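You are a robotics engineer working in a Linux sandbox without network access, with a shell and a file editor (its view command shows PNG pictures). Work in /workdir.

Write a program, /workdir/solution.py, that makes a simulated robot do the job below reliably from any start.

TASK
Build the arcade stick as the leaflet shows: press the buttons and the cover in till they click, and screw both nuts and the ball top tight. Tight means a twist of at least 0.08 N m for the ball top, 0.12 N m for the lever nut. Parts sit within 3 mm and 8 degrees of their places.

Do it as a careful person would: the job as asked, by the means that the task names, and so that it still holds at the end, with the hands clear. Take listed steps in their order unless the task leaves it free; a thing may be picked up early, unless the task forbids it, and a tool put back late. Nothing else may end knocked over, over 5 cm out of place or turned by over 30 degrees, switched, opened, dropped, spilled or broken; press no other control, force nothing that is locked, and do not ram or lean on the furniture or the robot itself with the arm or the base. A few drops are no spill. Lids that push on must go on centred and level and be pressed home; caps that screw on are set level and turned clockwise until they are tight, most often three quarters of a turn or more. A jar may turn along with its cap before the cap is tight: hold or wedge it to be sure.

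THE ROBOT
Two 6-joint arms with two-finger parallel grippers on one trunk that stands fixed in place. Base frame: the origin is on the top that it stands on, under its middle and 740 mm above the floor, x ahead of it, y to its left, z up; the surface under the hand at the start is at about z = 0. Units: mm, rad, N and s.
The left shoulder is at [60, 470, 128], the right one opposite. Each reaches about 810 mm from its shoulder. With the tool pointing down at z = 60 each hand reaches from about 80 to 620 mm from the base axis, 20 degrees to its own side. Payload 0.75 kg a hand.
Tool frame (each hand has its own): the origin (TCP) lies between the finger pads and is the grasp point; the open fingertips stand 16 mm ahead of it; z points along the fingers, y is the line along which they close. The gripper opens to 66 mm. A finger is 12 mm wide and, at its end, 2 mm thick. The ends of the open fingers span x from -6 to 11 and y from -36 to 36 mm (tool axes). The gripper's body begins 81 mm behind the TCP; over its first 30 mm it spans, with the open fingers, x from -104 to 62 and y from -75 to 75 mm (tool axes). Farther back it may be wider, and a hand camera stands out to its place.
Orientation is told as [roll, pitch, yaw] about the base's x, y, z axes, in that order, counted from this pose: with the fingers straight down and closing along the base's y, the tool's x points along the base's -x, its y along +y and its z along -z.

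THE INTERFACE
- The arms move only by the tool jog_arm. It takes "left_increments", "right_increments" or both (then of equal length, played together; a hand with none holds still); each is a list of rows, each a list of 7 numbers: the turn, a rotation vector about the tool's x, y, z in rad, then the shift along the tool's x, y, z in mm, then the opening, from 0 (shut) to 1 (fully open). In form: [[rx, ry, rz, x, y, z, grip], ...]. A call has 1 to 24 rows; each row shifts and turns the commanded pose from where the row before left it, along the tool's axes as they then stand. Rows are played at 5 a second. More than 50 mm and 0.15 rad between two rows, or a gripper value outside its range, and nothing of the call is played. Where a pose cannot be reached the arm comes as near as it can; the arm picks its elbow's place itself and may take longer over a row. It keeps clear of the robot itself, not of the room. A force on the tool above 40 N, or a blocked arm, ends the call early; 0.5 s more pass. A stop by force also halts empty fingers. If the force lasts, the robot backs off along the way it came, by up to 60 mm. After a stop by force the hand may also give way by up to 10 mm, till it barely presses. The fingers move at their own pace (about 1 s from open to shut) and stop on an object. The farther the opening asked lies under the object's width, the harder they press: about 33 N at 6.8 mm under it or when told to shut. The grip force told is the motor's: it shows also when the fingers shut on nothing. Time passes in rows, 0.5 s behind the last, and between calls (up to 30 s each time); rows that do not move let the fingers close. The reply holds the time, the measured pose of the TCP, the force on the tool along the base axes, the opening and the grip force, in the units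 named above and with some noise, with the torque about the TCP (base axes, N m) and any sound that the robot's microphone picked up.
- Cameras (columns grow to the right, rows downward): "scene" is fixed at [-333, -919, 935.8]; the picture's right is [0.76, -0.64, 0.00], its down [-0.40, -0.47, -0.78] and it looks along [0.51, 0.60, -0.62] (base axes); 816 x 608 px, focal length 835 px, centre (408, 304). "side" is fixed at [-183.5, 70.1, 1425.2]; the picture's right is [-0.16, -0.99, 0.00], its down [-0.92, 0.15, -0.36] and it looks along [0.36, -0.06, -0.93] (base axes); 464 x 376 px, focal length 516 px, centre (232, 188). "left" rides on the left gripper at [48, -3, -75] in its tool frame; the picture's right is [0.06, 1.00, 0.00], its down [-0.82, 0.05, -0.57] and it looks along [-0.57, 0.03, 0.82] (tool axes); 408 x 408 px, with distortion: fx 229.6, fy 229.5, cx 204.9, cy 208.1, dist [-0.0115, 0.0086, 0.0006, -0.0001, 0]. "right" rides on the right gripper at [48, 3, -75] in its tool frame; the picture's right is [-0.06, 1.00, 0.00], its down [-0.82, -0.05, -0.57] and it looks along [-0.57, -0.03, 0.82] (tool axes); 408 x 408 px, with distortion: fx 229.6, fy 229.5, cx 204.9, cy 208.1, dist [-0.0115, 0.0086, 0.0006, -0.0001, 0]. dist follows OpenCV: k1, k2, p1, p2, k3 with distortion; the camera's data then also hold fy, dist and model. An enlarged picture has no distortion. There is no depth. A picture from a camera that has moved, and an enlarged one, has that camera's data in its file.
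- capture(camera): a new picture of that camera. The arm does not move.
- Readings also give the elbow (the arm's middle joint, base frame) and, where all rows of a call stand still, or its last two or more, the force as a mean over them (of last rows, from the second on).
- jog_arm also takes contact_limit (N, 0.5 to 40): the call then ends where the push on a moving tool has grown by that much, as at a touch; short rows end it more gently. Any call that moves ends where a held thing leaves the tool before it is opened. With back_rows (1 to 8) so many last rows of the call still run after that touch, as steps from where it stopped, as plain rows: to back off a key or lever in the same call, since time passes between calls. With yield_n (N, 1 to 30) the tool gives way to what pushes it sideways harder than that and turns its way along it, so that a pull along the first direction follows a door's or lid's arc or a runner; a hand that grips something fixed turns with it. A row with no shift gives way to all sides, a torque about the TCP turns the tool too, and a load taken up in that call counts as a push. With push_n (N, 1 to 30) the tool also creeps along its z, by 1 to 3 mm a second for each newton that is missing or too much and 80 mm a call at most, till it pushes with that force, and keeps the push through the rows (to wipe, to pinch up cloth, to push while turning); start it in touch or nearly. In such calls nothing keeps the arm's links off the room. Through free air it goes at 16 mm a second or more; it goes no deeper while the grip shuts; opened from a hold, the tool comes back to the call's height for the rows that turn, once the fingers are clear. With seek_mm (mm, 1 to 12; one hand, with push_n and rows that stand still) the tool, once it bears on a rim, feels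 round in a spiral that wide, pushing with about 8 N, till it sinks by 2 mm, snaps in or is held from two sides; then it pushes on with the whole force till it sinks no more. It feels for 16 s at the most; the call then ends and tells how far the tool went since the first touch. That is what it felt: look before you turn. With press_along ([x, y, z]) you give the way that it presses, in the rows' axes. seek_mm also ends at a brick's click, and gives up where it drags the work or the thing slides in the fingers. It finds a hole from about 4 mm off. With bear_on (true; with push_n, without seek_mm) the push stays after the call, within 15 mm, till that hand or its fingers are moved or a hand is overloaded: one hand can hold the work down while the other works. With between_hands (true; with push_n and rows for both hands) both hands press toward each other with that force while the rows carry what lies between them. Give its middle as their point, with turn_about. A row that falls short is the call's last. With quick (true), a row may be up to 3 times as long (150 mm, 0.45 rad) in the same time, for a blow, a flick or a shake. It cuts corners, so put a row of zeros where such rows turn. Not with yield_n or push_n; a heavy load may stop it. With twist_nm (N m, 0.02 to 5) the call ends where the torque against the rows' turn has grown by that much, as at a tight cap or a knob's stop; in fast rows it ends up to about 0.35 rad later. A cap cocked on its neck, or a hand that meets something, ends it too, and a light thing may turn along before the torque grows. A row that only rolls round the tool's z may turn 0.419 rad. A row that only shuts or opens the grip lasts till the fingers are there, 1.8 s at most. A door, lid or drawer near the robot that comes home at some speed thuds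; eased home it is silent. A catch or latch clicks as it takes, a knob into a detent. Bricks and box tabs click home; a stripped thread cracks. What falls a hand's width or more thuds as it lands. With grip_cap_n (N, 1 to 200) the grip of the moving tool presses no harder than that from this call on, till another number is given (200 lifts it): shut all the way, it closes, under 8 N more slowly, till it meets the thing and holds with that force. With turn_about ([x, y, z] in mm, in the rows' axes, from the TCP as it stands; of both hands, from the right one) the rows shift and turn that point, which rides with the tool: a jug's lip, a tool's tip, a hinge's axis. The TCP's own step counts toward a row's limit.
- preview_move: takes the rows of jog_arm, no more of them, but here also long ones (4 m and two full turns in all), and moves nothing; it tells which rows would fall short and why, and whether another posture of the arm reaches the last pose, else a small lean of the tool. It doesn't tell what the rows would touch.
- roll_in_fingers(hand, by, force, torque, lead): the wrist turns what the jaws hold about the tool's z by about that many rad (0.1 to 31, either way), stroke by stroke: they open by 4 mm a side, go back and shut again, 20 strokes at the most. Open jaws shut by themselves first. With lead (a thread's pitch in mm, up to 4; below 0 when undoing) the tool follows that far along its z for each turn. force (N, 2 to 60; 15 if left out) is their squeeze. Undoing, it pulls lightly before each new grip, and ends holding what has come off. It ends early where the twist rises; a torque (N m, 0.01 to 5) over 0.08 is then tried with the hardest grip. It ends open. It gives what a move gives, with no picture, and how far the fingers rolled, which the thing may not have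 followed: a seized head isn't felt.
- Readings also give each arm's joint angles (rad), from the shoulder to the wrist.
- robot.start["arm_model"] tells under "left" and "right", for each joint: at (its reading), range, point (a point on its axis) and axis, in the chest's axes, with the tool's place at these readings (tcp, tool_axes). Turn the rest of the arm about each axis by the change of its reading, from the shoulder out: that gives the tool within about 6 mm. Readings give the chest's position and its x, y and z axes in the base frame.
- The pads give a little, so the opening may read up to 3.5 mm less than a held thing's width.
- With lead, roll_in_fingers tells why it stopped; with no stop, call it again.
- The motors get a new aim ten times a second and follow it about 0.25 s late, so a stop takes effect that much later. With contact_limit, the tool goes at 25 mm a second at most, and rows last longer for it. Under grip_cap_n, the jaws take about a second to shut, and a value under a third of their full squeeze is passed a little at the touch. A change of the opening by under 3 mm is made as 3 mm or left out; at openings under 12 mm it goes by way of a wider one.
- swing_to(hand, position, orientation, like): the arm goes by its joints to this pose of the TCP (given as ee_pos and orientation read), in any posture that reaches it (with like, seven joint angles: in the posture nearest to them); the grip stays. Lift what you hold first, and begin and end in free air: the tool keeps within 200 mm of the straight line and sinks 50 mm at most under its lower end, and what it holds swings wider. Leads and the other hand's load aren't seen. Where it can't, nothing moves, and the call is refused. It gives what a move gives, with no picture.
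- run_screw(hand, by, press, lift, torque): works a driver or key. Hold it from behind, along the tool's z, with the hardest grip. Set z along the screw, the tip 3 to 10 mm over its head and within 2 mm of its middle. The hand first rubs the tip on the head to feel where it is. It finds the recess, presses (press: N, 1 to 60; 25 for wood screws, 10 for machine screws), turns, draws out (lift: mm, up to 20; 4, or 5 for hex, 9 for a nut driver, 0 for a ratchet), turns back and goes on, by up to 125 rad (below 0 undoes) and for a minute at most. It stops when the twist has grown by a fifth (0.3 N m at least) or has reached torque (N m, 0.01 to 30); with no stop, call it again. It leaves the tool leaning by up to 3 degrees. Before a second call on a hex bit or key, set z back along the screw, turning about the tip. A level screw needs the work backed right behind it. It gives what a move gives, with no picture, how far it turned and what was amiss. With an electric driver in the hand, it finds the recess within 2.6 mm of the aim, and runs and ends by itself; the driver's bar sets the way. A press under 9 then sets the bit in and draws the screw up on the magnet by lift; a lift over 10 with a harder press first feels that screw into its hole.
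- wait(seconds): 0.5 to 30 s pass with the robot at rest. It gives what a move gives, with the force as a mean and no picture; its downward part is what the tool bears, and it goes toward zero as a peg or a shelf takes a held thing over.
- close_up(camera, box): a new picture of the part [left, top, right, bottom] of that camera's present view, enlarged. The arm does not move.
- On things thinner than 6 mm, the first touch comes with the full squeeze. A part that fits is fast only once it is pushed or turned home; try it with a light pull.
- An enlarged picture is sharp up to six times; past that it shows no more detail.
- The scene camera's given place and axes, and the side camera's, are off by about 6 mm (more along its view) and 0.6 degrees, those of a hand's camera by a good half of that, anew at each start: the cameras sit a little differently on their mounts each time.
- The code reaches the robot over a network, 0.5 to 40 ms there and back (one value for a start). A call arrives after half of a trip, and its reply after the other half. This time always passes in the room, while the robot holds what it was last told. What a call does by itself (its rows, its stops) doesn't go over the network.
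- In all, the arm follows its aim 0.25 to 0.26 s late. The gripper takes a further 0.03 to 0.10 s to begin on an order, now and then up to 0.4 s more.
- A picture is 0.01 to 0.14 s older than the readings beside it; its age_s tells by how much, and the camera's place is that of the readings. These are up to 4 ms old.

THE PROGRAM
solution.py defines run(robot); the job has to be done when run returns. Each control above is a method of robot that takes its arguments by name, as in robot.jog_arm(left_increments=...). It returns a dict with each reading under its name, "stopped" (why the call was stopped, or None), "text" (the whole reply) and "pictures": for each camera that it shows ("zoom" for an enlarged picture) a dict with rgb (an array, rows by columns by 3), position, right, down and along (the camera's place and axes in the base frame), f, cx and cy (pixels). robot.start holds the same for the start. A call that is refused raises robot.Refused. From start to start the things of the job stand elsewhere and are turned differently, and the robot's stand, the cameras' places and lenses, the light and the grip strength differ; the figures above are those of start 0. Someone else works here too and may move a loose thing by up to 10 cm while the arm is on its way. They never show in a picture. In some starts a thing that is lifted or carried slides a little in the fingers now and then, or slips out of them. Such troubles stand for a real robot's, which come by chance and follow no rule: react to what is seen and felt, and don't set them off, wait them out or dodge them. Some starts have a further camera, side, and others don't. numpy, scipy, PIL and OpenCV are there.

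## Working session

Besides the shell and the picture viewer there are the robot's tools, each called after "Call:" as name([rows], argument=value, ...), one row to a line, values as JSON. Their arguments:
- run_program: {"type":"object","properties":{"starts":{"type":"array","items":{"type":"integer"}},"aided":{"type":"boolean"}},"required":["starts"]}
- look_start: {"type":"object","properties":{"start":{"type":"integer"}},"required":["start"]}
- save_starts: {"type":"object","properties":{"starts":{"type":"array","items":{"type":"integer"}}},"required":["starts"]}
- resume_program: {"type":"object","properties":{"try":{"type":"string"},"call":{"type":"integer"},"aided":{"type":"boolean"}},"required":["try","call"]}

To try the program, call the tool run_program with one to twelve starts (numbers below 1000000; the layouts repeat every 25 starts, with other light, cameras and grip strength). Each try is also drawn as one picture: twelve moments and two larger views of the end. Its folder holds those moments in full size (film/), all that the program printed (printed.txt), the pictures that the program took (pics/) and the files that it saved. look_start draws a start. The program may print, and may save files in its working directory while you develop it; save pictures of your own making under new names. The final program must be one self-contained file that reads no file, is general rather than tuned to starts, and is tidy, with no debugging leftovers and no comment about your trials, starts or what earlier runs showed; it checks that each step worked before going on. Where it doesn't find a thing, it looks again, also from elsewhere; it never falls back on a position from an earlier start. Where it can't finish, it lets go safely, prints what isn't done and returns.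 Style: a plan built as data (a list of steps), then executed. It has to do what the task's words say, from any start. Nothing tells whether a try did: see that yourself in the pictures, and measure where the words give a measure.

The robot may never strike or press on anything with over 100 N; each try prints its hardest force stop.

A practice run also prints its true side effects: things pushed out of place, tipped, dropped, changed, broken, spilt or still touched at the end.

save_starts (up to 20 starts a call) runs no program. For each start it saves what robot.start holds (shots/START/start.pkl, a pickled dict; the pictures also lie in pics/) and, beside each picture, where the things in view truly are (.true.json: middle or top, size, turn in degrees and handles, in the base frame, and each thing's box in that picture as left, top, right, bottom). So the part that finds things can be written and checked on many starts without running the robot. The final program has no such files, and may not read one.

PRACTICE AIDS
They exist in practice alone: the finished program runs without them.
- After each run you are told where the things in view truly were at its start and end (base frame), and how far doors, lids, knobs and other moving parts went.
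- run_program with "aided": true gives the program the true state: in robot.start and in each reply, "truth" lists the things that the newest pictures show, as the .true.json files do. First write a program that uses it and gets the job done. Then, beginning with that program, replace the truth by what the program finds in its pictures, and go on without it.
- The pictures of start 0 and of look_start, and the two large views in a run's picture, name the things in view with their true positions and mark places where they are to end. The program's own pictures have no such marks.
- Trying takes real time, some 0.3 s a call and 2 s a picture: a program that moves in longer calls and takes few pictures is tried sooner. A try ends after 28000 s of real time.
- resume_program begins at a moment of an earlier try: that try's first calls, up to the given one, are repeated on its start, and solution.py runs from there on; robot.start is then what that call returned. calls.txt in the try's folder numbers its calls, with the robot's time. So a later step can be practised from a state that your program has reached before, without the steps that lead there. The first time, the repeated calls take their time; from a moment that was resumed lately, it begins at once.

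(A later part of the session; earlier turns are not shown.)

```bash
cd /workdir; cat src/a_geometry.py src/b_vision.py
```

```text
"""Builds the arcade stick of the leaflet with two arms and their hand cameras.

Each arm first calibrates itself against the case.  Every part is then found, picked, measured
in the fingers, brought to its place on the case as the camera sees it, seated and checked.
Units are mm, rad, N and s; a pose is a 4 x 4 matrix.
"""
from contextlib import suppress
from copy import copy
from dataclasses import dataclass
from functools import cached_property
from itertools import islice

import cv2
import numpy as np
from scipy.optimize import least_squares
from scipy.spatial.transform import Rotation

DEG = np.pi / 180
DOWN = np.diag([-1.0, 1.0, -1.0])
UP = np.array([0.0, 0.0, 1.0])


class Trouble(Exception):
    """A step did not work out."""


class CaseLost(Trouble):
    """The case does not show where it is expected."""


# ---------------------------------------------------------------- poses

def turn(vector):
    return cv2.Rodrigues(np.array(vector, float))[0]


def turn_of(matrix):
    return Rotation.from_matrix(matrix[:3, :3]).as_rotvec()


def pose(rotation, position):
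    matrix = np.eye(4)
    matrix[:3, :3], matrix[:3, 3] = rotation, position
    return matrix


def shift(x, y, z):
    return pose(np.eye(3), (x, y, z))


def level(x, y, z, yaw=0.0):
    return pose(turn(UP * yaw), (x, y, z))


def raised(matrix, height):
    return shift(0, 0, height) @ matrix


def twist(step):
    """The pose of a shift (first three numbers) and a rotation vector (last three)."""
    return pose(turn(step[3:]), step[:3])


def twist_of(matrix):
    return np.r_[matrix[:3, 3], turn_of(matrix)]


def inverse(matrix):
    return pose(matrix[:3, :3].T, -matrix[:3, :3].T @ matrix[:3, 3])


def carry(matrix, points):
    return np.asarray(points, float) @ matrix[:3, :3].T + matrix[:3, 3]


def from_axes(axes, position):
    left, _, right = np.linalg.svd(np.array(axes, float).T)
    return pose(left @ right, position)


def tool_pose(position, yaw, pitch=0.0):
    """Fingers down; the camera looks along yaw, and a positive pitch leans the fingers that way."""
    return pose(turn(UP * yaw) @ turn((0, -pitch, 0)) @ DOWN, position)


def yaw_of(matrix):
    return np.arctan2(-matrix[0, 1], matrix[1, 1])


def tilt_of(matrix):
    return np.arccos(min(1.0, abs(matrix[2, 2])))


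def wrap(angle, period=2 * np.pi):
    return (angle + period / 2) % period - period / 2


def length(vectors):
    return np.linalg.norm(vectors, axis=-1)


def unit(vectors):
    return vectors / (length(vectors)[..., None] + 1e-12)


# ---------------------------------------------------------------- shapes

@dataclass
class Prism:
    """An upright box with rounded corners; a cylinder where the rounding takes the whole width."""
    wide: float
    deep: float
    low: float
    high: float
    rounding: float = 0.0
    x: float = 0.0
    y: float = 0.0
    bevel: float = 0.0      # of the upper edge

    @property
    def extent(self):
        return np.hypot(abs(self.x) + self.wide / 2, abs(self.y) + self.deep / 2)

    def distance(self, points):
        dx = np.abs(points[..., 0] - self.x) - self.wide / 2 + self.rounding
        dy = np.abs(points[..., 1] - self.y) - self.deep / 2 + self.rounding
        side = np.hypot(np.maximum(dx, 0), np.maximum(dy, 0)) + np.minimum(np.maximum(dx, dy), 0) - self.rounding
        cap = np.maximum(self.low - points[..., 2], points[..., 2] - self.high)
        apart = np.hypot(np.maximum(side, 0), np.maximum(cap, 0)) + np.minimum(np.maximum(side, cap), 0)
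        return np.maximum(apart, (side + points[..., 2] - self.high + self.bevel) / np.sqrt(2)) if self.bevel else apart

    def rim(self, z, step, inset=0.0):
        """Rows of point and tangent round the prism at a height, counterclockwise."""
        a, b, r = self.wide / 2 - self.rounding, self.deep / 2 - self.rounding, self.rounding - inset
        rows = []
        for k, (x, y) in enumerate(((a, b), (-a, b), (-a, -b), (a, -b))):
            t = (k + spread(r * np.pi / 2, step)) * np.pi / 2
            rows.append(np.c_[x + r * np.cos(t), y + r * np.sin(t), 0 * t, -np.sin(t), np.cos(t), 0 * t])
            out = np.array([-np.sin(k * np.pi / 2), np.cos(k * np.pi / 2), 0]) * r
            end = (-x, y, 0) if k % 2 == 0 else (x, -y, 0)
            rows.append(stroke(out + (x, y, 0), out + end, step))
        return np.vstack(rows) + (self.x, self.y, z, 0, 0, 0)

    def edges(self, eye, step):
        rows = [self.rim(self.high, step, self.bevel)]
        if self.bevel:
            rows.append(self.rim(self.high - self.bevel, step))
        if self.high > self.low:
            rows.append(self.rim(self.low, step))
            fine = self.rim(0.0, 0.25)
            facing = np.cross(fine[:, 3:], UP) @ eye > (np.cross(fine[:, 3:], UP) * fine[:, :3]).sum(1)
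            for x, y in fine[facing != np.roll(facing, 1), :2]:
                rows.append(stroke((x, y, self.low), (x, y, self.high - self.bevel), step))
        return np.vstack(rows)


@dataclass
class Sphere:
    radius: float
    z: float

    @property
    def high(self):
        return self.z + self.radius

    @property
    def extent(self):
        return self.radius

    def distance(self, points):
        return length(points - UP * self.z) - self.radius

    def edges(self, eye, step):
        sight = eye - UP * self.z
        ratio = self.radius / length(sight)
        across = unit(np.cross(sight, (0.1, 1.0, 0.2)))
        over = unit(np.cross(sight, across))
        t = 2 * np.pi * spread(2 * np.pi * self.radius, step)[:, None]
        ring = self.radius * np.sqrt(1 - ratio ** 2) * (np.cos(t) * across + np.sin(t) * over)
        return np.c_[UP * self.z + sight * ratio ** 2 + ring, np.cos(t) * over - np.sin(t) * across]


def cylinder(diameter, low, high, x=0.0, y=0.0, bevel=0.0):
    return Prism(diameter, diameter, low, high, diameter / 2, x, y, bevel)


def spread(size, step):
    count = int(size / step + 0.5)
    return (np.arange(count) + 0.5) / max(count, 1)


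def stroke(start, end, step):
    start, end = np.array(start, float), np.array(end, float)
    t = spread(length(end - start), step)[:, None]
    return np.c_[start + t * (end - start), 0 * t + unit(end - start)]


def distance_to(solids, points):
    return np.min([solid.distance(points) for solid in solids], axis=0)


def hidden(solids, eye, points):
    """Which points lie behind or in the solids, as seen from the eye."""
    along = np.r_[np.arange(0.0, 12, 0.75), np.arange(12.0, 70, 2)]
    rays = points[:, None] + along[:, None] * unit(eye - points)[:, None]
    return distance_to(solids, rays).min(1) < -0.15


# ---------------------------------------------------------------- pictures

class View:
    """A picture, its lens, and the pose of its camera."""

    def __init__(self, picture):
        self.rgb = picture["rgb"]
        self.focal = np.array([picture["f"], picture.get("fy", picture["f"])])
        self.centre = np.array([picture["cx"], picture["cy"]]) - 0.5
        self.dist = np.array(picture.get("dist", np.zeros(5)), float)
        self.told = from_axes([picture["right"], picture["down"], picture["along"]], picture["position"])
        self.pose = self.told
        self.joints = None
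        self.free = np.ones(self.rgb.shape[:2], np.float32)
        logs = np.log(cv2.GaussianBlur(self.rgb.astype(np.float32), (0, 0), 0.6) + 20)
        red, green, blue = cv2.split(logs)
        self.tones = np.dstack([(red + green + blue) / 3, 2 * (red - blue), 2 * green - red - blue])

    def pixels(self, points):
        """Where points given in the camera's frame show."""
        flat = points[..., :2] / np.maximum(points[..., 2:], 1)
        x, y = flat[..., :1], flat[..., 1:]
        r2 = np.minimum(x * x + y * y, 3)
        k1, k2, p1, p2, k3 = self.dist
        skew = np.concatenate([2 * p1 * x * y + p2 * (r2 + 2 * x * x), p1 * (r2 + 2 * y * y) + 2 * p2 * x * y], -1)
        return (flat * (1 + r2 * (k1 + r2 * (k2 + r2 * k3))) + skew) * self.focal + self.centre

    def sample(self, image, pixels, border=cv2.BORDER_REPLICATE):
        grid = np.atleast_3d(pixels.astype(np.float32)).reshape(len(pixels), -1, 2)
        values = cv2.remap(image, grid, None, cv2.INTER_LINEAR, borderMode=border)
        return values.reshape(pixels.shape[:-1] + image.shape[2:])

    def shows(self, points):
        """Which points of the camera's frame are in the picture and not behind the fingers."""
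        return (points[..., 2] > 20) & (self.sample(self.free, self.pixels(points), cv2.BORDER_CONSTANT) > 0.99)

    def cover(self, polygon, margin):
        corners = np.round(np.clip(self.pixels(polygon), -4000, 4000)).astype(np.int32)
        cv2.fillPoly(self.free, [corners], 0)
        cv2.polylines(self.free, [corners], True, 0, max(1, int(2 * margin)))


@dataclass
class Fit:
    """A model's pose in the camera's frame, with how well its edges were found."""
    seen: np.ndarray
    weight: np.ndarray
    matched: int
    tried: int

    @property
    def share(self):
        return self.matched / max(self.tried, 1)


def find_edges(view, pixels, normals, contrast, reach):
    """The likeliest edge along each normal: its offset and how far it is to be trusted."""
    offsets = np.arange(-int(4 * reach) - 3, int(4 * reach) + 4) * 0.5
    tones = view.sample(view.tones, pixels[:, None] + offsets[:, None] * normals[:, None])
    change, offsets = tones[:, 2:] - tones[:, :-2], offsets[1:-1]
    strength = np.where(contrast.any(1)[:, None], np.maximum((change * contrast[:, None]).sum(2), 0), length(change))
    peak = (strength[:, 1:-1] >= strength[:, :-2]) & (strength[:, 1:-1] > strength[:, 2:])
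    score = (np.minimum(strength, 0.25 + 0.1 * strength) * np.exp(-0.5 * (offsets / reach) ** 2))[:, 1:-1] * peak
    row, best = np.arange(len(pixels)), score.argmax(1)
    before, top, after = (strength[row, best + k] for k in range(3))
    fine = 0.25 * np.clip((before - after) / (before - 2 * top + after - 1e-9), -1, 1)
    return offsets[best + 1] + fine, peak[row, best] * np.clip((top - 0.02) / 0.1, 0, 1)


def fit_edges(view, edges, prior, sigma, reaches, start=None):
    """Moves a model onto the picture's edges.

    edges(seen) gives rows of point, tangent and expected contrast in the model's frame; prior is the
    expected pose in the camera's frame, sigma its spread, and reaches are the search widths in pixels.
    """
    seen = prior if start is None else start
    stiffness = np.diag(1 / np.array(sigma, float) ** 2)
    rows = None
    for stage, reach in enumerate(reaches):
        if stage % 2 == 0:
            rows = edges(seen)
        if len(rows) < 6:
            return Fit(seen, np.zeros((6, 6)), 0, len(rows))
        points = rows[:, :3]
        pixels = view.pixels(carry(seen, points))
        along = unit(view.pixels(carry(seen, points + 0.1 * rows[:, 3:6])) - pixels)
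        normals = np.c_[-along[:, 1], along[:, 0]]
        offsets, trust = find_edges(view, pixels, normals, rows[:, 6:], reach)
        goals = pixels + offsets[:, None] * normals
        for _ in range(3):
            spots = carry(seen, points)
            miss = ((view.pixels(spots) - goals) * normals).sum(1)
            pull = normals * view.focal / spots[:, 2:]
            pull = np.c_[pull, -(pull * spots[:, :2]).sum(1) / spots[:, 2]] @ seen[:3, :3]
            slope = np.c_[pull, np.cross(points, pull)]
            share = trust / (1 + (3 * miss / reach) ** 2) ** 2 / max(1, reach / 2) ** 2
            weight = slope.T @ (slope * share[:, None])
            gradient = slope.T @ (share * miss) + stiffness @ twist_of(inverse(prior) @ seen)
            seen = seen @ twist(-np.linalg.solve(weight + stiffness, gradient))
    return Fit(seen, weight, int(((trust > 0.15) & (np.abs(miss) < reaches[-1] / 2)).sum()), len(rows))


def with_contrast(rows, contrast=(0.0, 0.0, 0.0)):
    return np.c_[rows, np.tile(contrast, (len(rows), 1))]


def flatten(view, seen, xs, ys):
    """The picture laid onto the plane z = 0 of a frame: its pixels, and where it is seen."""
    x, y = np.meshgrid(xs, ys)
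    points = carry(seen, np.dstack([x, y, 0 * x]))
    return view.pixels(points), (view.shows(points) & (length(points) < 620)).astype(np.float32)


# ---------------------------------------------------------------- the case

CASE_HEIGHT = 50.0
LARGE_HOLES = [(-6, -17), (-6, -58), (35, -5), (35, -46), (76, -5), (76, -46), (117, -12), (117, -53)]
SMALL_HOLES = [(35, 62), (76, 62), (117, 62)]
BOARD_POCKET = Prism(76, 44, 0, 0, 0.01, -82, 62)
LEVER_POCKET = Prism(58, 58, 0, 0, 0.01, -92, -26)
STUDS = [(-92, 14), (-92, -66)]
CASE_BODY = Prism(300, 190, -CASE_HEIGHT, 0, 12)
CASE_SOLIDS = [CASE_BODY] + [cylinder(6.1, 0, 7.4, *stud, bevel=1.05) for stud in STUDS]
OPENINGS = ([cylinder(30.4, 0, 0, *hole) for hole in LARGE_HOLES]
            + [cylinder(24.4, 0, 0, *hole) for hole in SMALL_HOLES] + [BOARD_POCKET, LEVER_POCKET])
STRIPE = [(150, 43.7), (-24.5, 43.7), (-42.8, 19), (-42.8, -58), (-60.5, -74), (-150, -74),
          (-150, -83), (-59.5, -83), (-40.5, -65), (-40.5, 18), (-23.5, 34.8), (150, 34.8)]
LIGHTER, DARKER, LESS_ORANGE = (1.0, 0.0, 0.0), (-1.0, 0.0, 0.0), (-0.4, -0.9, 0.0)
STRIPE_EDGES = [((148, 43.7), (-22, 43.7), DARKER), ((-22, 34.8), (148, 34.8), LESS_ORANGE),
                ((-61, -74), (-148, -74), DARKER), ((-148, -82.9), (-61, -82.9), LESS_ORANGE),
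                ((-40.5, -56), (-40.5, 17), DARKER), ((-42.8, 17), (-42.8, -56), DARKER)]
CASE_EDGES = np.vstack([with_contrast(shape.rim(0, 2.5)) for shape in OPENINGS + [CASE_BODY]]
                       + [with_contrast(stroke((*a, 0), (*b, 0), 2.5), tone) for a, b, tone in STRIPE_EDGES])


def band_pass(image, known):
    def mean(width):
        return cv2.GaussianBlur(image * known, (0, 0), width) / (cv2.GaussianBlur(known, (0, 0), width) + 1e-3)
    return (mean(1) - mean(6)) * known


def case_pattern():
    """How warm the colours of the case's top are, in cells of 2 mm."""
    x, y = np.meshgrid(np.arange(-149.5, 150), np.arange(-94.5, 95))
    warmth = (distance_to(OPENINGS, np.dstack([x, y, 0 * x])) <= 0).astype(np.float32)
    cv2.fillPoly(warmth, [np.round(np.array(STRIPE) + (149.5, 94.5)).astype(np.int32)], 3)
    warmth = cv2.resize(warmth, None, fx=0.5, fy=0.5, interpolation=cv2.INTER_AREA)
    return band_pass(warmth, np.ones_like(warmth))


def search_case(view, seen, reach, yaws):
    """Rough poses of the case near an expected one, the best match first."""
    pattern = case_pattern()
    found = []
    for yaw in yaws:
        for scale in (-0.06, 0.0, 0.06):
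            trial = seen @ level(0, 0, scale * inverse(seen)[2, 3], yaw)
            pixels, known = flatten(view, trial, np.arange(-149.0 - reach, 150 + reach, 2),
                                    np.arange(-94.0 - reach, 95 + reach, 2))
            warmth = np.clip(band_pass(view.sample(view.tones, pixels)[..., 1], known), -0.5, 0.5)
            energy = ((cv2.matchTemplate(warmth ** 2, np.ones_like(pattern), cv2.TM_CCORR) + 5)
                      * (cv2.matchTemplate(known, pattern ** 2, cv2.TM_CCORR) + 50))
            _, score, _, (i, j) = cv2.minMaxLoc(cv2.matchTemplate(warmth, pattern, cv2.TM_CCORR) / np.sqrt(energy))
            found.append((score, trial @ shift(2 * i - reach, 2 * j - reach, 0)))
    return [trial for _, trial in sorted(found, key=lambda entry: -entry[0])]


def unhidden(rows, eye, covers):
    """The rows whose points no cover hides; covers are pairs of a pose and solids."""
    for place, solids in covers:
        into = inverse(place)
        points = carry(into, rows[:, :3])
        near = np.flatnonzero(distance_to(solids, points) < 70)
        rows = np.delete(rows, near[hidden(solids, carry(into, eye), points[near])], 0)
    return rows


def fit_case(view, prior, sigma, reaches, fitted, covers=()):
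    """Fits the case with the parts on it; covers are what else hides it, in its frame."""
    eye = inverse(prior)[:3, 3]
    rows = [CASE_EDGES] + [with_contrast(stud.edges(eye, 1.5)) for stud in CASE_SOLIDS[1:]]
    for thing in fitted:
        own = thing.kind.form.edges(carry(inverse(thing.pose), eye), 4)
        own = np.c_[carry(thing.pose, own[:, :3]), own[:, 3:] @ thing.pose[:3, :3].T]
        rows.append(with_contrast(own[own[:, 2] > 0.5]))
    rows = np.vstack(rows)
    covers = [(np.eye(4), CASE_SOLIDS[1:]), *covers] + [(thing.pose, thing.kind.form.solids) for thing in fitted]
    rows = unhidden(rows[view.shows(carry(prior, rows[:, :3]))], eye, covers)
    return fit_edges(view, lambda seen: rows[view.shows(carry(seen, rows[:, :3]))], prior, sigma, reaches)
```

```bash
cd /workdir; cat src/c_parts.py src/e_room.py
```

```text
# ---------------------------------------------------------------- the parts

@dataclass(eq=False)
class Form:
    """The shape of a part that stands on z = 0, and how the fingers take it."""
    solids: list
    marks: list             # flat outlines on the solids, such as the mouths of holes
    outline: list           # flat outlines at one height, by which the part is searched for
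    face: list              # points that show its colour
    grip_width: float
    grip_height: float
    grip_depth: float       # how far the fingertips reach below that height
    symmetry: float = 0.0   # the turn after which it looks the same; 0 where it is round
    grip_yaws: tuple = tuple(np.arange(0, 360, 15) * DEG)

    @property
    def radius(self):
        return length(self.outline[0].rim(0, 2)[:, :2]).max()

    @property
    def height(self):
        return max(solid.high for solid in self.solids)

    @cached_property
    def skin(self):
        eyes = [(300, 0, 0), (0, 300, 0), (0, 0, 300)]
        return np.vstack([solid.edges(np.array(eye, float), 8)[:, :3] for solid in self.solids for eye in eyes])

    def grasp(self, yaw, pitch):
        """The tool's pose on the part; the middle of the pads lies off the tool's axis."""
        rise = max(0.0, self.grip_depth * (np.cos(pitch) - 1) + 5 * abs(np.sin(pitch)))
        return tool_pose((0, 0, self.grip_height + rise), yaw, pitch) @ shift(-PAD_MIDDLE, 0, self.grip_depth - TIP)

    def edges(self, eye, step):
        rows = np.vstack([shape.edges(eye, step) for shape in self.solids + self.marks])
        return rows[~hidden(self.solids, eye, rows[:, :3])]


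@dataclass(eq=False)
class Kind:
    name: str
    form: Form
    count: int
    hue: tuple = (-180, 180)
    saturation: tuple = (0.0, 1.0)
    brightness: tuple = (0.0, 99.0)     # compared with the ground round it

    def has_colour(self, colour, ground):
        hue, saturation, _ = cv2.cvtColor(np.float32([[colour]]) / 255, cv2.COLOR_RGB2HSV)[0, 0]
        values = (wrap(hue, 360), saturation, colour.sum() / (ground.sum() + 1))
        return all(low <= value <= high for value, (low, high) in zip(values, (self.hue, self.saturation, self.brightness)))


@dataclass(eq=False)
class Thing:
    kind: Kind
    pose: np.ndarray
    score: float = 1.0
    sharpness: float = 0.0  # pixels per mm in the picture that showed it

    @property
    def merit(self):
        return (self.score - 0.6) * min(self.sharpness, 2.0) ** 2

    @property
    def place(self):
        return self.pose[:3, 3]

    def overlaps(self, other):
        return any(a.kind.form.outline[0].distance(carry(inverse(a.pose), b.place) * (1, 1, 0) + UP * a.kind.form.outline[0].high) < 4
                   for a, b in ((self, other), (other, self)))


def ring(diameter, z, x=0.0, y=0.0):
    return cylinder(diameter, z, z, x, y)


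def spots(diameter, z):
    return ring(diameter, z).rim(z, diameter / 4)[:, :3]


def button(body):
    return Form([cylinder(body, 1.8, 17), cylinder(body + 4, 17, 21, bevel=1.1), cylinder(body - 4.6, 20, 25.3, bevel=0.75)],
                [ring(body - 3.7, 21)], [ring(body + 4, 19)], spots(body / 2, 25), body + 4, 18.5, 5.5)


LARGE, SMALL = button(29.7), button(23.7)
NUT = Kind("nut", Form([cylinder(15, 0, 3), cylinder(19.95, 3, 12, bevel=0.78)], [ring(6.5, 12)],
                       [ring(19.4, 11.5), ring(6.5, 11.5)], spots(13, 12), 20, 8, 3.5), 2, (22, 65), (0.3, 1))
SLEEVE = Kind("sleeve", Form([cylinder(13.2, 0, 32, bevel=0.63)], [ring(9.6, 32)], [ring(11.5, 32)],
                             np.r_[spots(11.4, 32), spots(11.4, 28), spots(11.4, 24)], 13, 24, 7), 1, (5, 35), (0.3, 1))
DISC = Kind("dust disc", Form([cylinder(37.8, 0, 2.4), cylinder(22, 3.5, 9)], [ring(14, 9)], [ring(37.8, 2)],
                              np.r_[spots(30, 2.4), spots(18, 9)], 22, 6.5, 2.5), 1, saturation=(0, 0.45), brightness=(0, 0.95))
BALL = Kind("ball top", Form([Sphere(17.4, 16.6)], [], [ring(35.5, 16.6)], spots(18, 31), 35, 16.6, 8), 1, (-15, 14), (0.45, 1))
BOARD = Kind("encoder board",
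             Form([Prism(73.9, 41.9, 1.1, 2.7, 2.3), Prism(16.1, 18, 2.7, 14.3, 0.5), Prism(5.1, 30, 2.7, 7.9, 0.1, 31),
                   Prism(5.1, 30, 2.7, 7.9, 0.1, -31)], [],
                  [Prism(74, 42, 5, 5, 2), Prism(5, 30, 5, 5, 0.1, 31), Prism(5, 30, 5, 5, 0.1, -31)],
                  [(x, y, 2.7) for x in (-20, -10, 10, 20) for y in (-16, 16)], 16, 10, 4.5, np.pi, (90 * DEG, -90 * DEG)),
             1, (110, 175), (0.15, 1))
COVER = Kind("cover", Form([Prism(81.5, 49.5, 7, 11, 3.2, bevel=1.05), Prism(74.6, 42, 0, 7, 1)], [],
                           [Prism(81.5, 49.5, 10, 10, 3)], spots(36, 11), 50, 8.5, 4, np.pi, (0, np.pi)), 1, (5, 35), (0.25, 1))
LEVER = Kind("lever unit",
             Form([Prism(54.5, 101.9, 27.3, 29.3, 6), Prism(55.8, 55.8, 0, 27.3, 1), cylinder(9, 29.3, 61.2, bevel=1.4),
                   cylinder(6.1, 61.2, 69.3, bevel=1)], [ring(7.2, 29.3, 0, 40), ring(7.2, 29.3, 0, -40)],
                  [Prism(54.5, 102, 29, 29, 6), ring(7.2, 29, 0, 40), ring(7.2, 29, 0, -40)],
                  spots(44, 29.3), 9, 50, 9, np.pi), 1, saturation=(0, 0.35))
WHITE = Kind("white button", SMALL, 3, saturation=(0, 0.3), brightness=(1.1, 99))
RED = Kind("red button", LARGE, 2, (-15, 14), (0.3, 1))
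YELLOW = Kind("yellow button", LARGE, 2, (35, 70), (0.25, 1))
GREEN = Kind("green button", LARGE, 2, (105, 160), (0.3, 1))
BLUE = Kind("blue button", LARGE, 2, (-165, -115), (0.3, 1))
KINDS = [BOARD, COVER, WHITE, RED, YELLOW, GREEN, BLUE, LEVER, NUT, SLEEVE, DISC, BALL]


def fit_form(view, form, prior, sigma, reach, covers=(), start=None):
    """Fits a part, searching this many mm round where it is expected; covers are in the camera's frame."""
    scale = view.focal[0] / prior[2, 3]
    finest = max(1.2, 0.55 * scale)

    def edges(seen):
        rows = form.edges(inverse(seen)[:3, 3], max(0.7, 1.5 / scale, form.radius / 25))
        rows = rows[view.shows(carry(seen, rows[:, :3]))]
        into = inverse(seen)
        return with_contrast(unhidden(rows, into[:3, 3], [(into @ place, solids) for place, solids in covers]))
    return fit_edges(view, edges, prior, sigma, np.geomspace(max(reach * scale, finest), finest, 6), start)


def weigh(form, seen, prior, doubt, axes=None):
    """Weighs a fitted pose, whose distance rests on the part's size alone, against an expected one.

    doubt is the spread of the expected pose along the axes of a frame, or else along its own.
    """
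    axes = (prior if axes is None else axes)[:3, :3]
    middle, expected = (carry(matrix, UP * form.outline[0].high) for matrix in (seen, prior))
    noise = 0.1 ** 2 * np.eye(3) + np.outer(middle, middle) * (0.003 + 0.1 / form.radius) ** 2
    doubt = axes @ np.diag(np.square(doubt)) @ axes.T
    return shift(*noise @ np.linalg.solve(doubt + noise, expected - middle)) @ seen


def direction_field(view, seen, xs, ys):
    """The direction of the picture's edges on a plane, as the cosine and sine of twice their angle."""
    pixels, known = flatten(view, seen, xs, ys)
    cell = (xs[1] - xs[0]) * view.focal[0] / abs(inverse(seen)[2, 3])
    tones = view.sample(cv2.GaussianBlur(view.tones, (0, 0), max(0.3, 0.4 * cell)), pixels)
    dx, dy = (cv2.Sobel(tones, cv2.CV_32F, k, 1 - k, scale=1 / 8) for k in (1, 0))
    weight = known / ((dx * dx + dy * dy).sum(2) + (0.03 * min(cell, 1.0)) ** 2)
    return (dx * dx - dy * dy).sum(2) * weight, 2 * (dx * dy).sum(2) * weight


def match_outline(view, form, area):
    """Poses on the bench, within an area (least and greatest x and y), where a form's outline shows."""
    cell = float(np.clip(form.radius / 12, 1.0, 2.5))
    xs, ys = np.arange(area[0], area[2], cell), np.arange(area[1], area[3], cell)
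    fields = direction_field(view, inverse(view.pose) @ shift(0, 0, form.outline[0].high + 2), xs, ys)
    rows = np.vstack([shape.rim(0, 0.5) for shape in form.outline])
    half = int(form.radius / cell) + 2
    yaws = np.arange(0, form.symmetry, 5 * DEG) if form.symmetry else [0.0]
    scores = []
    for yaw in yaws:
        i, j = np.round(carry(level(0, 0, 0, yaw), rows[:, :3])[:, :2] / cell + half).astype(int).T
        angle = 2 * (np.arctan2(rows[:, 4], rows[:, 3]) + yaw)
        score = 0
        for image, wave in zip(fields, (np.cos, np.sin)):
            kernel = np.zeros((2 * half + 1, 2 * half + 1), np.float32)
            np.add.at(kernel, (j, i), -wave(angle) / len(rows))
            score = score + cv2.filter2D(image, -1, kernel, borderType=cv2.BORDER_CONSTANT)
        scores.append(score)
    best = np.max(scores, axis=0)
    peaks = np.argwhere((best > 0.45) & (best == cv2.dilate(best, np.ones((half, half)))))
    return [level(xs[i], ys[j], 0, yaws[np.argmax([score[j, i] for score in scores])]) for j, i in peaks]


def colours_of(view, form, seen):
    """The colour of a part's face and that of the ground round it."""
    around = form.outline[0].rim(0, 4)
    around = around[:, :3] + 8 * np.cross(around[:, 3:], UP) + UP * form.outline[0].high
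    return [np.median(view.sample(view.rgb, view.pixels(carry(seen, points))), axis=0) for points in (form.face, around)]


def edge_score(view, rows, seen):
    """How well the picture's edges run along a model's, from -1 to 1."""
    rows = rows[view.shows(carry(seen, rows[:, :3]))]
    if len(rows) < 6:
        return 0.0
    pixels = view.pixels(carry(seen, rows[:, :3]))
    along = unit(view.pixels(carry(seen, rows[:, :3] + 0.1 * rows[:, 3:6])) - pixels)
    with_, across = (((view.sample(view.tones, pixels + way / 2) - view.sample(view.tones, pixels - way / 2)) ** 2).sum(1)
                     for way in (along, along[:, ::-1] * (-1, 1)))
    return float(np.mean((across - with_) / (across + with_ + 0.03 ** 2)))


def likeness(view, form, seen, in_view):
    """How much the picture shows a form at a pose; 0 where too little of it is in view."""
    eye = inverse(seen)[:3, 3]
    rows = form.edges(eye, 1.5)
    if view.shows(carry(seen, rows[:, :3])).mean() < in_view:
        return 0.0
    return edge_score(view, rows, seen)


def judge(view, kind, seen, in_view):
    """How sure it is that a part of this kind shows at a pose."""
    if not kind.has_colour(*colours_of(view, kind.form, seen)):
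        return 0.0
    score = likeness(view, kind.form, seen, in_view)
    # A red button has nearly the outline of the ball: it wins where the rim of its plunger shows.
    if kind is RED:
        return min(score, 0.2 + edge_score(view, LARGE.solids[-1].rim(LARGE.height, 1.5), seen))
    return min(score, 0.73) if kind is BALL else score


def detect(view, kinds, area, in_view=0.9):
    """The parts of these kinds that stand in an area of the bench."""
    found, into = [], inverse(view.pose)
    xs, ys = np.arange(area[0], area[2] + 9, 10), np.arange(area[1], area[3] + 9, 10)
    rows, columns = np.nonzero(flatten(view, into @ shift(0, 0, 15), xs, ys)[1])
    if len(rows) < 9:
        return found
    area = xs[columns.min()] - 10, ys[rows.min()] - 10, xs[columns.max()] + 10, ys[rows.max()] + 10
    for form in dict.fromkeys(kind.form for kind in kinds):
        alike = [kind for kind in kinds if kind.form is form]
        for rough in match_outline(view, form, area):
            seen = into @ rough @ shift(0, 0, 2)
            if any(kind.has_colour(*colours_of(view, form, seen)) for kind in alike):
                spin = 3 * DEG if form.symmetry else 1e-4
                seen = fit_form(view, form, seen, (4, 4, 1.5, 0.3 * DEG, 0.3 * DEG, spin), 2.5).seen
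                found += [Thing(kind, view.pose @ seen, judge(view, kind, seen, in_view), view.focal[0] / seen[2, 3])
                          for kind in alike]
    return [thing for thing in found if thing.score > 0.62]


# ---------------------------------------------------------------- the room

BENCH_AREA = np.array([-30.0, -640.0, 700.0, 660.0])
CASE_AREA = level(270, 0, CASE_HEIGHT, -90 * DEG)
TRAY_FLOOR, TRAY_RIM = 4.0, 14.0
TRAY_SIZES = {1: (278, 232), -1: (278, 214)}
LEAFLET_FOOT = Prism(190, 420, 0, 6)
LEAFLET_SHEET = pose(turn((0, 25 * DEG, 0)), (-95, 0, 0)), [Prism(60, 420, 0, 300, 0, 30)]
UNDER_THE_MAT = Prism(4000, 4000, -100, -8)
ROBOT_SOLIDS = [cylinder(104, 0, 75), Prism(80, 110, 0, 170, 20), cylinder(70, 0, 1500)] + [
    solid for y in (470, -470) for solid in (Prism(204, 204, 0, 22, 55, 60, y), cylinder(135, 0, 165, 60, y))]


def tray_solids(wide, deep):
    return [Prism(wide, deep, -20, -4)] + [
        solid for k in (-0.5, 0.5) for solid in (Prism(7, deep + 2, 0, TRAY_RIM, 0, k * (wide - 5)),
                                                 Prism(wide + 2, 7, 0, TRAY_RIM, 0, 0, k * (deep - 5)))]


def find_on_mat(mat, xs, ys, size, area):
    """The pose of the rectangle of this size, its middle within an area, that best explains a gap in the mat."""
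    half = int(length(np.array(size)) / 4) + 8
    x, y = np.meshgrid(*[2.0 * np.arange(-half, half + 1)] * 2)
    inside = np.outer((ys > area[1]) & (ys < area[3]), (xs > area[0]) & (xs < area[2]))
    best = []
    for yaw in np.arange(-20, 20.1, 0.5) * DEG:
        apart = Prism(*size, -99, 99).distance(carry(level(0, 0, 0, -yaw), np.dstack([x, y, 0 * x])))
        kernel = np.float32(apart * np.exp(-0.5 * (apart / 4) ** 2))
        _, score, _, (i, j) = cv2.minMaxLoc(cv2.filter2D(mat, -1, kernel, borderType=cv2.BORDER_CONSTANT) * inside)
        best.append((score, xs[i], ys[j], 0, yaw))
    return level(*max(best)[1:])


class Room:
    """What stands on and round the bench."""

    def __init__(self):
        self.case = CASE_AREA
        self.trays = []     # pairs of a pose and solids
        self.leaflet = None
        self.walls = []
        self.loose = []
        self.fitted = []    # their poses are given on the case

    def map_furniture(self, views):
        """Finds the trays, the leaflet and the walls where no picture shows the green mat."""
        xs, ys = np.arange(-60, 780, 2.0), np.arange(-700, 720, 2.0)
        green = np.full((len(ys), len(xs)), -9, np.float32)
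        for view in views:
            pixels, known = flatten(view, inverse(view.pose), xs, ys)
            green = np.maximum(green, np.where(known > 0, view.sample(view.tones, pixels) @ np.float32([0, -0.25, 1]), -9))
        low, high = np.percentile(green[green > -9], (15, 75))
        mat = np.float32(np.clip(2 * (green - low) / (high - low) - 1, -0.7, 0.7) * (green > -9))
        self.trays = [(find_on_mat(mat, xs, ys, size, (200, side * 300 - 110, 400, side * 300 + 110)), tray_solids(*size))
                      for side, size in TRAY_SIZES.items()]
        self.leaflet = find_on_mat(mat, xs, ys, (LEAFLET_FOOT.wide, LEAFLET_FOOT.deep), (480, -130, 680, 130))
        far, left = xs[np.cumsum(mat[np.abs(np.abs(ys) - 400) < 100].sum(0) * (xs > 550)).argmax()], \
            ys[np.cumsum(mat[:, np.abs(xs - 400) < 200].sum(1) * (ys > 480)).argmax()]
        self.walls = [Prism(400, 4000, 0, 2000, 0, far + 200), Prism(4000, 400, 0, 2000, 0, 0, left + 200)]

    def place_case(self, seen):
        self.case = level(*seen[:2, 3], CASE_HEIGHT, yaw_of(seen))

    def floor(self, place):
        on_tray = any(solids[0].distance(carry(inverse(tray), (*place[:2], -10))) < -2 for tray, solids in self.trays)
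        return TRAY_FLOOR if on_tray else 0.0

    def parts(self, kind):
        return [thing for thing in self.loose if thing.kind is kind]

    def surplus(self):
        """The loose things of those kinds of which the map holds more than there are."""
        kinds = [thing.kind for thing in self.loose + self.fitted]
        return [thing for thing in self.loose if kinds.count(thing.kind) > thing.kind.count]

    def on_case(self):
        return [(thing.pose, thing.kind.form.solids) for thing in self.fitted]

    def furniture(self):
        bodies = [(np.eye(4), ROBOT_SOLIDS + self.walls), (np.eye(4), [UNDER_THE_MAT]), (self.case, CASE_SOLIDS)]
        if self.leaflet is not None:
            bodies += [(self.leaflet, [LEAFLET_FOOT]), (self.leaflet @ LEAFLET_SHEET[0], LEAFLET_SHEET[1])]
        return bodies + [(self.case @ place, solids) for place, solids in self.on_case()]

    def obstacles(self, apart_from=None):
        return self.furniture() + self.trays + [(thing.pose, thing.kind.form.solids) for thing in self.loose
                                                if thing is not apart_from]

    def in_sight(self, eye, place):
        ray = place + np.arange(0, 300, 3.0)[:, None] * unit(eye - place)
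        return clearance(self.furniture(), ray[ray[:, 2] < eye[2]], 0.0) > 0

    def add(self, view, things):
        """Enters sightings in the map; of two at one place the surer one stays."""
        for thing in things:
            thing.pose = level(*thing.place[:2], self.floor(thing.place), yaw_of(thing.pose))
            rivals = [other for other in self.loose if thing.overlaps(other)]
            if (self.in_sight(view.pose[:3, 3], thing.place + UP * min(thing.kind.form.height, 30))
                    and all(thing.merit > other.merit for other in rivals)):
                self.loose = [other for other in self.loose if other not in rivals] + [thing]


def clearance(bodies, points, margins):
    """How far, up to 25 mm, points keep from the bodies beyond their margins."""
    margins = np.broadcast_to(margins, len(points))
    least = 25.0
    for place, solids in bodies:
        local = carry(inverse(place), points)
        near = ((local[:, 2] - margins < max(solid.high for solid in solids) + least)
                & (np.hypot(local[:, 0], local[:, 1]) - margins < max(solid.extent for solid in solids) + least))
        if near.any():
            least = min(least, (distance_to(solids, local[near]) - margins[near]).min())
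    return least
```

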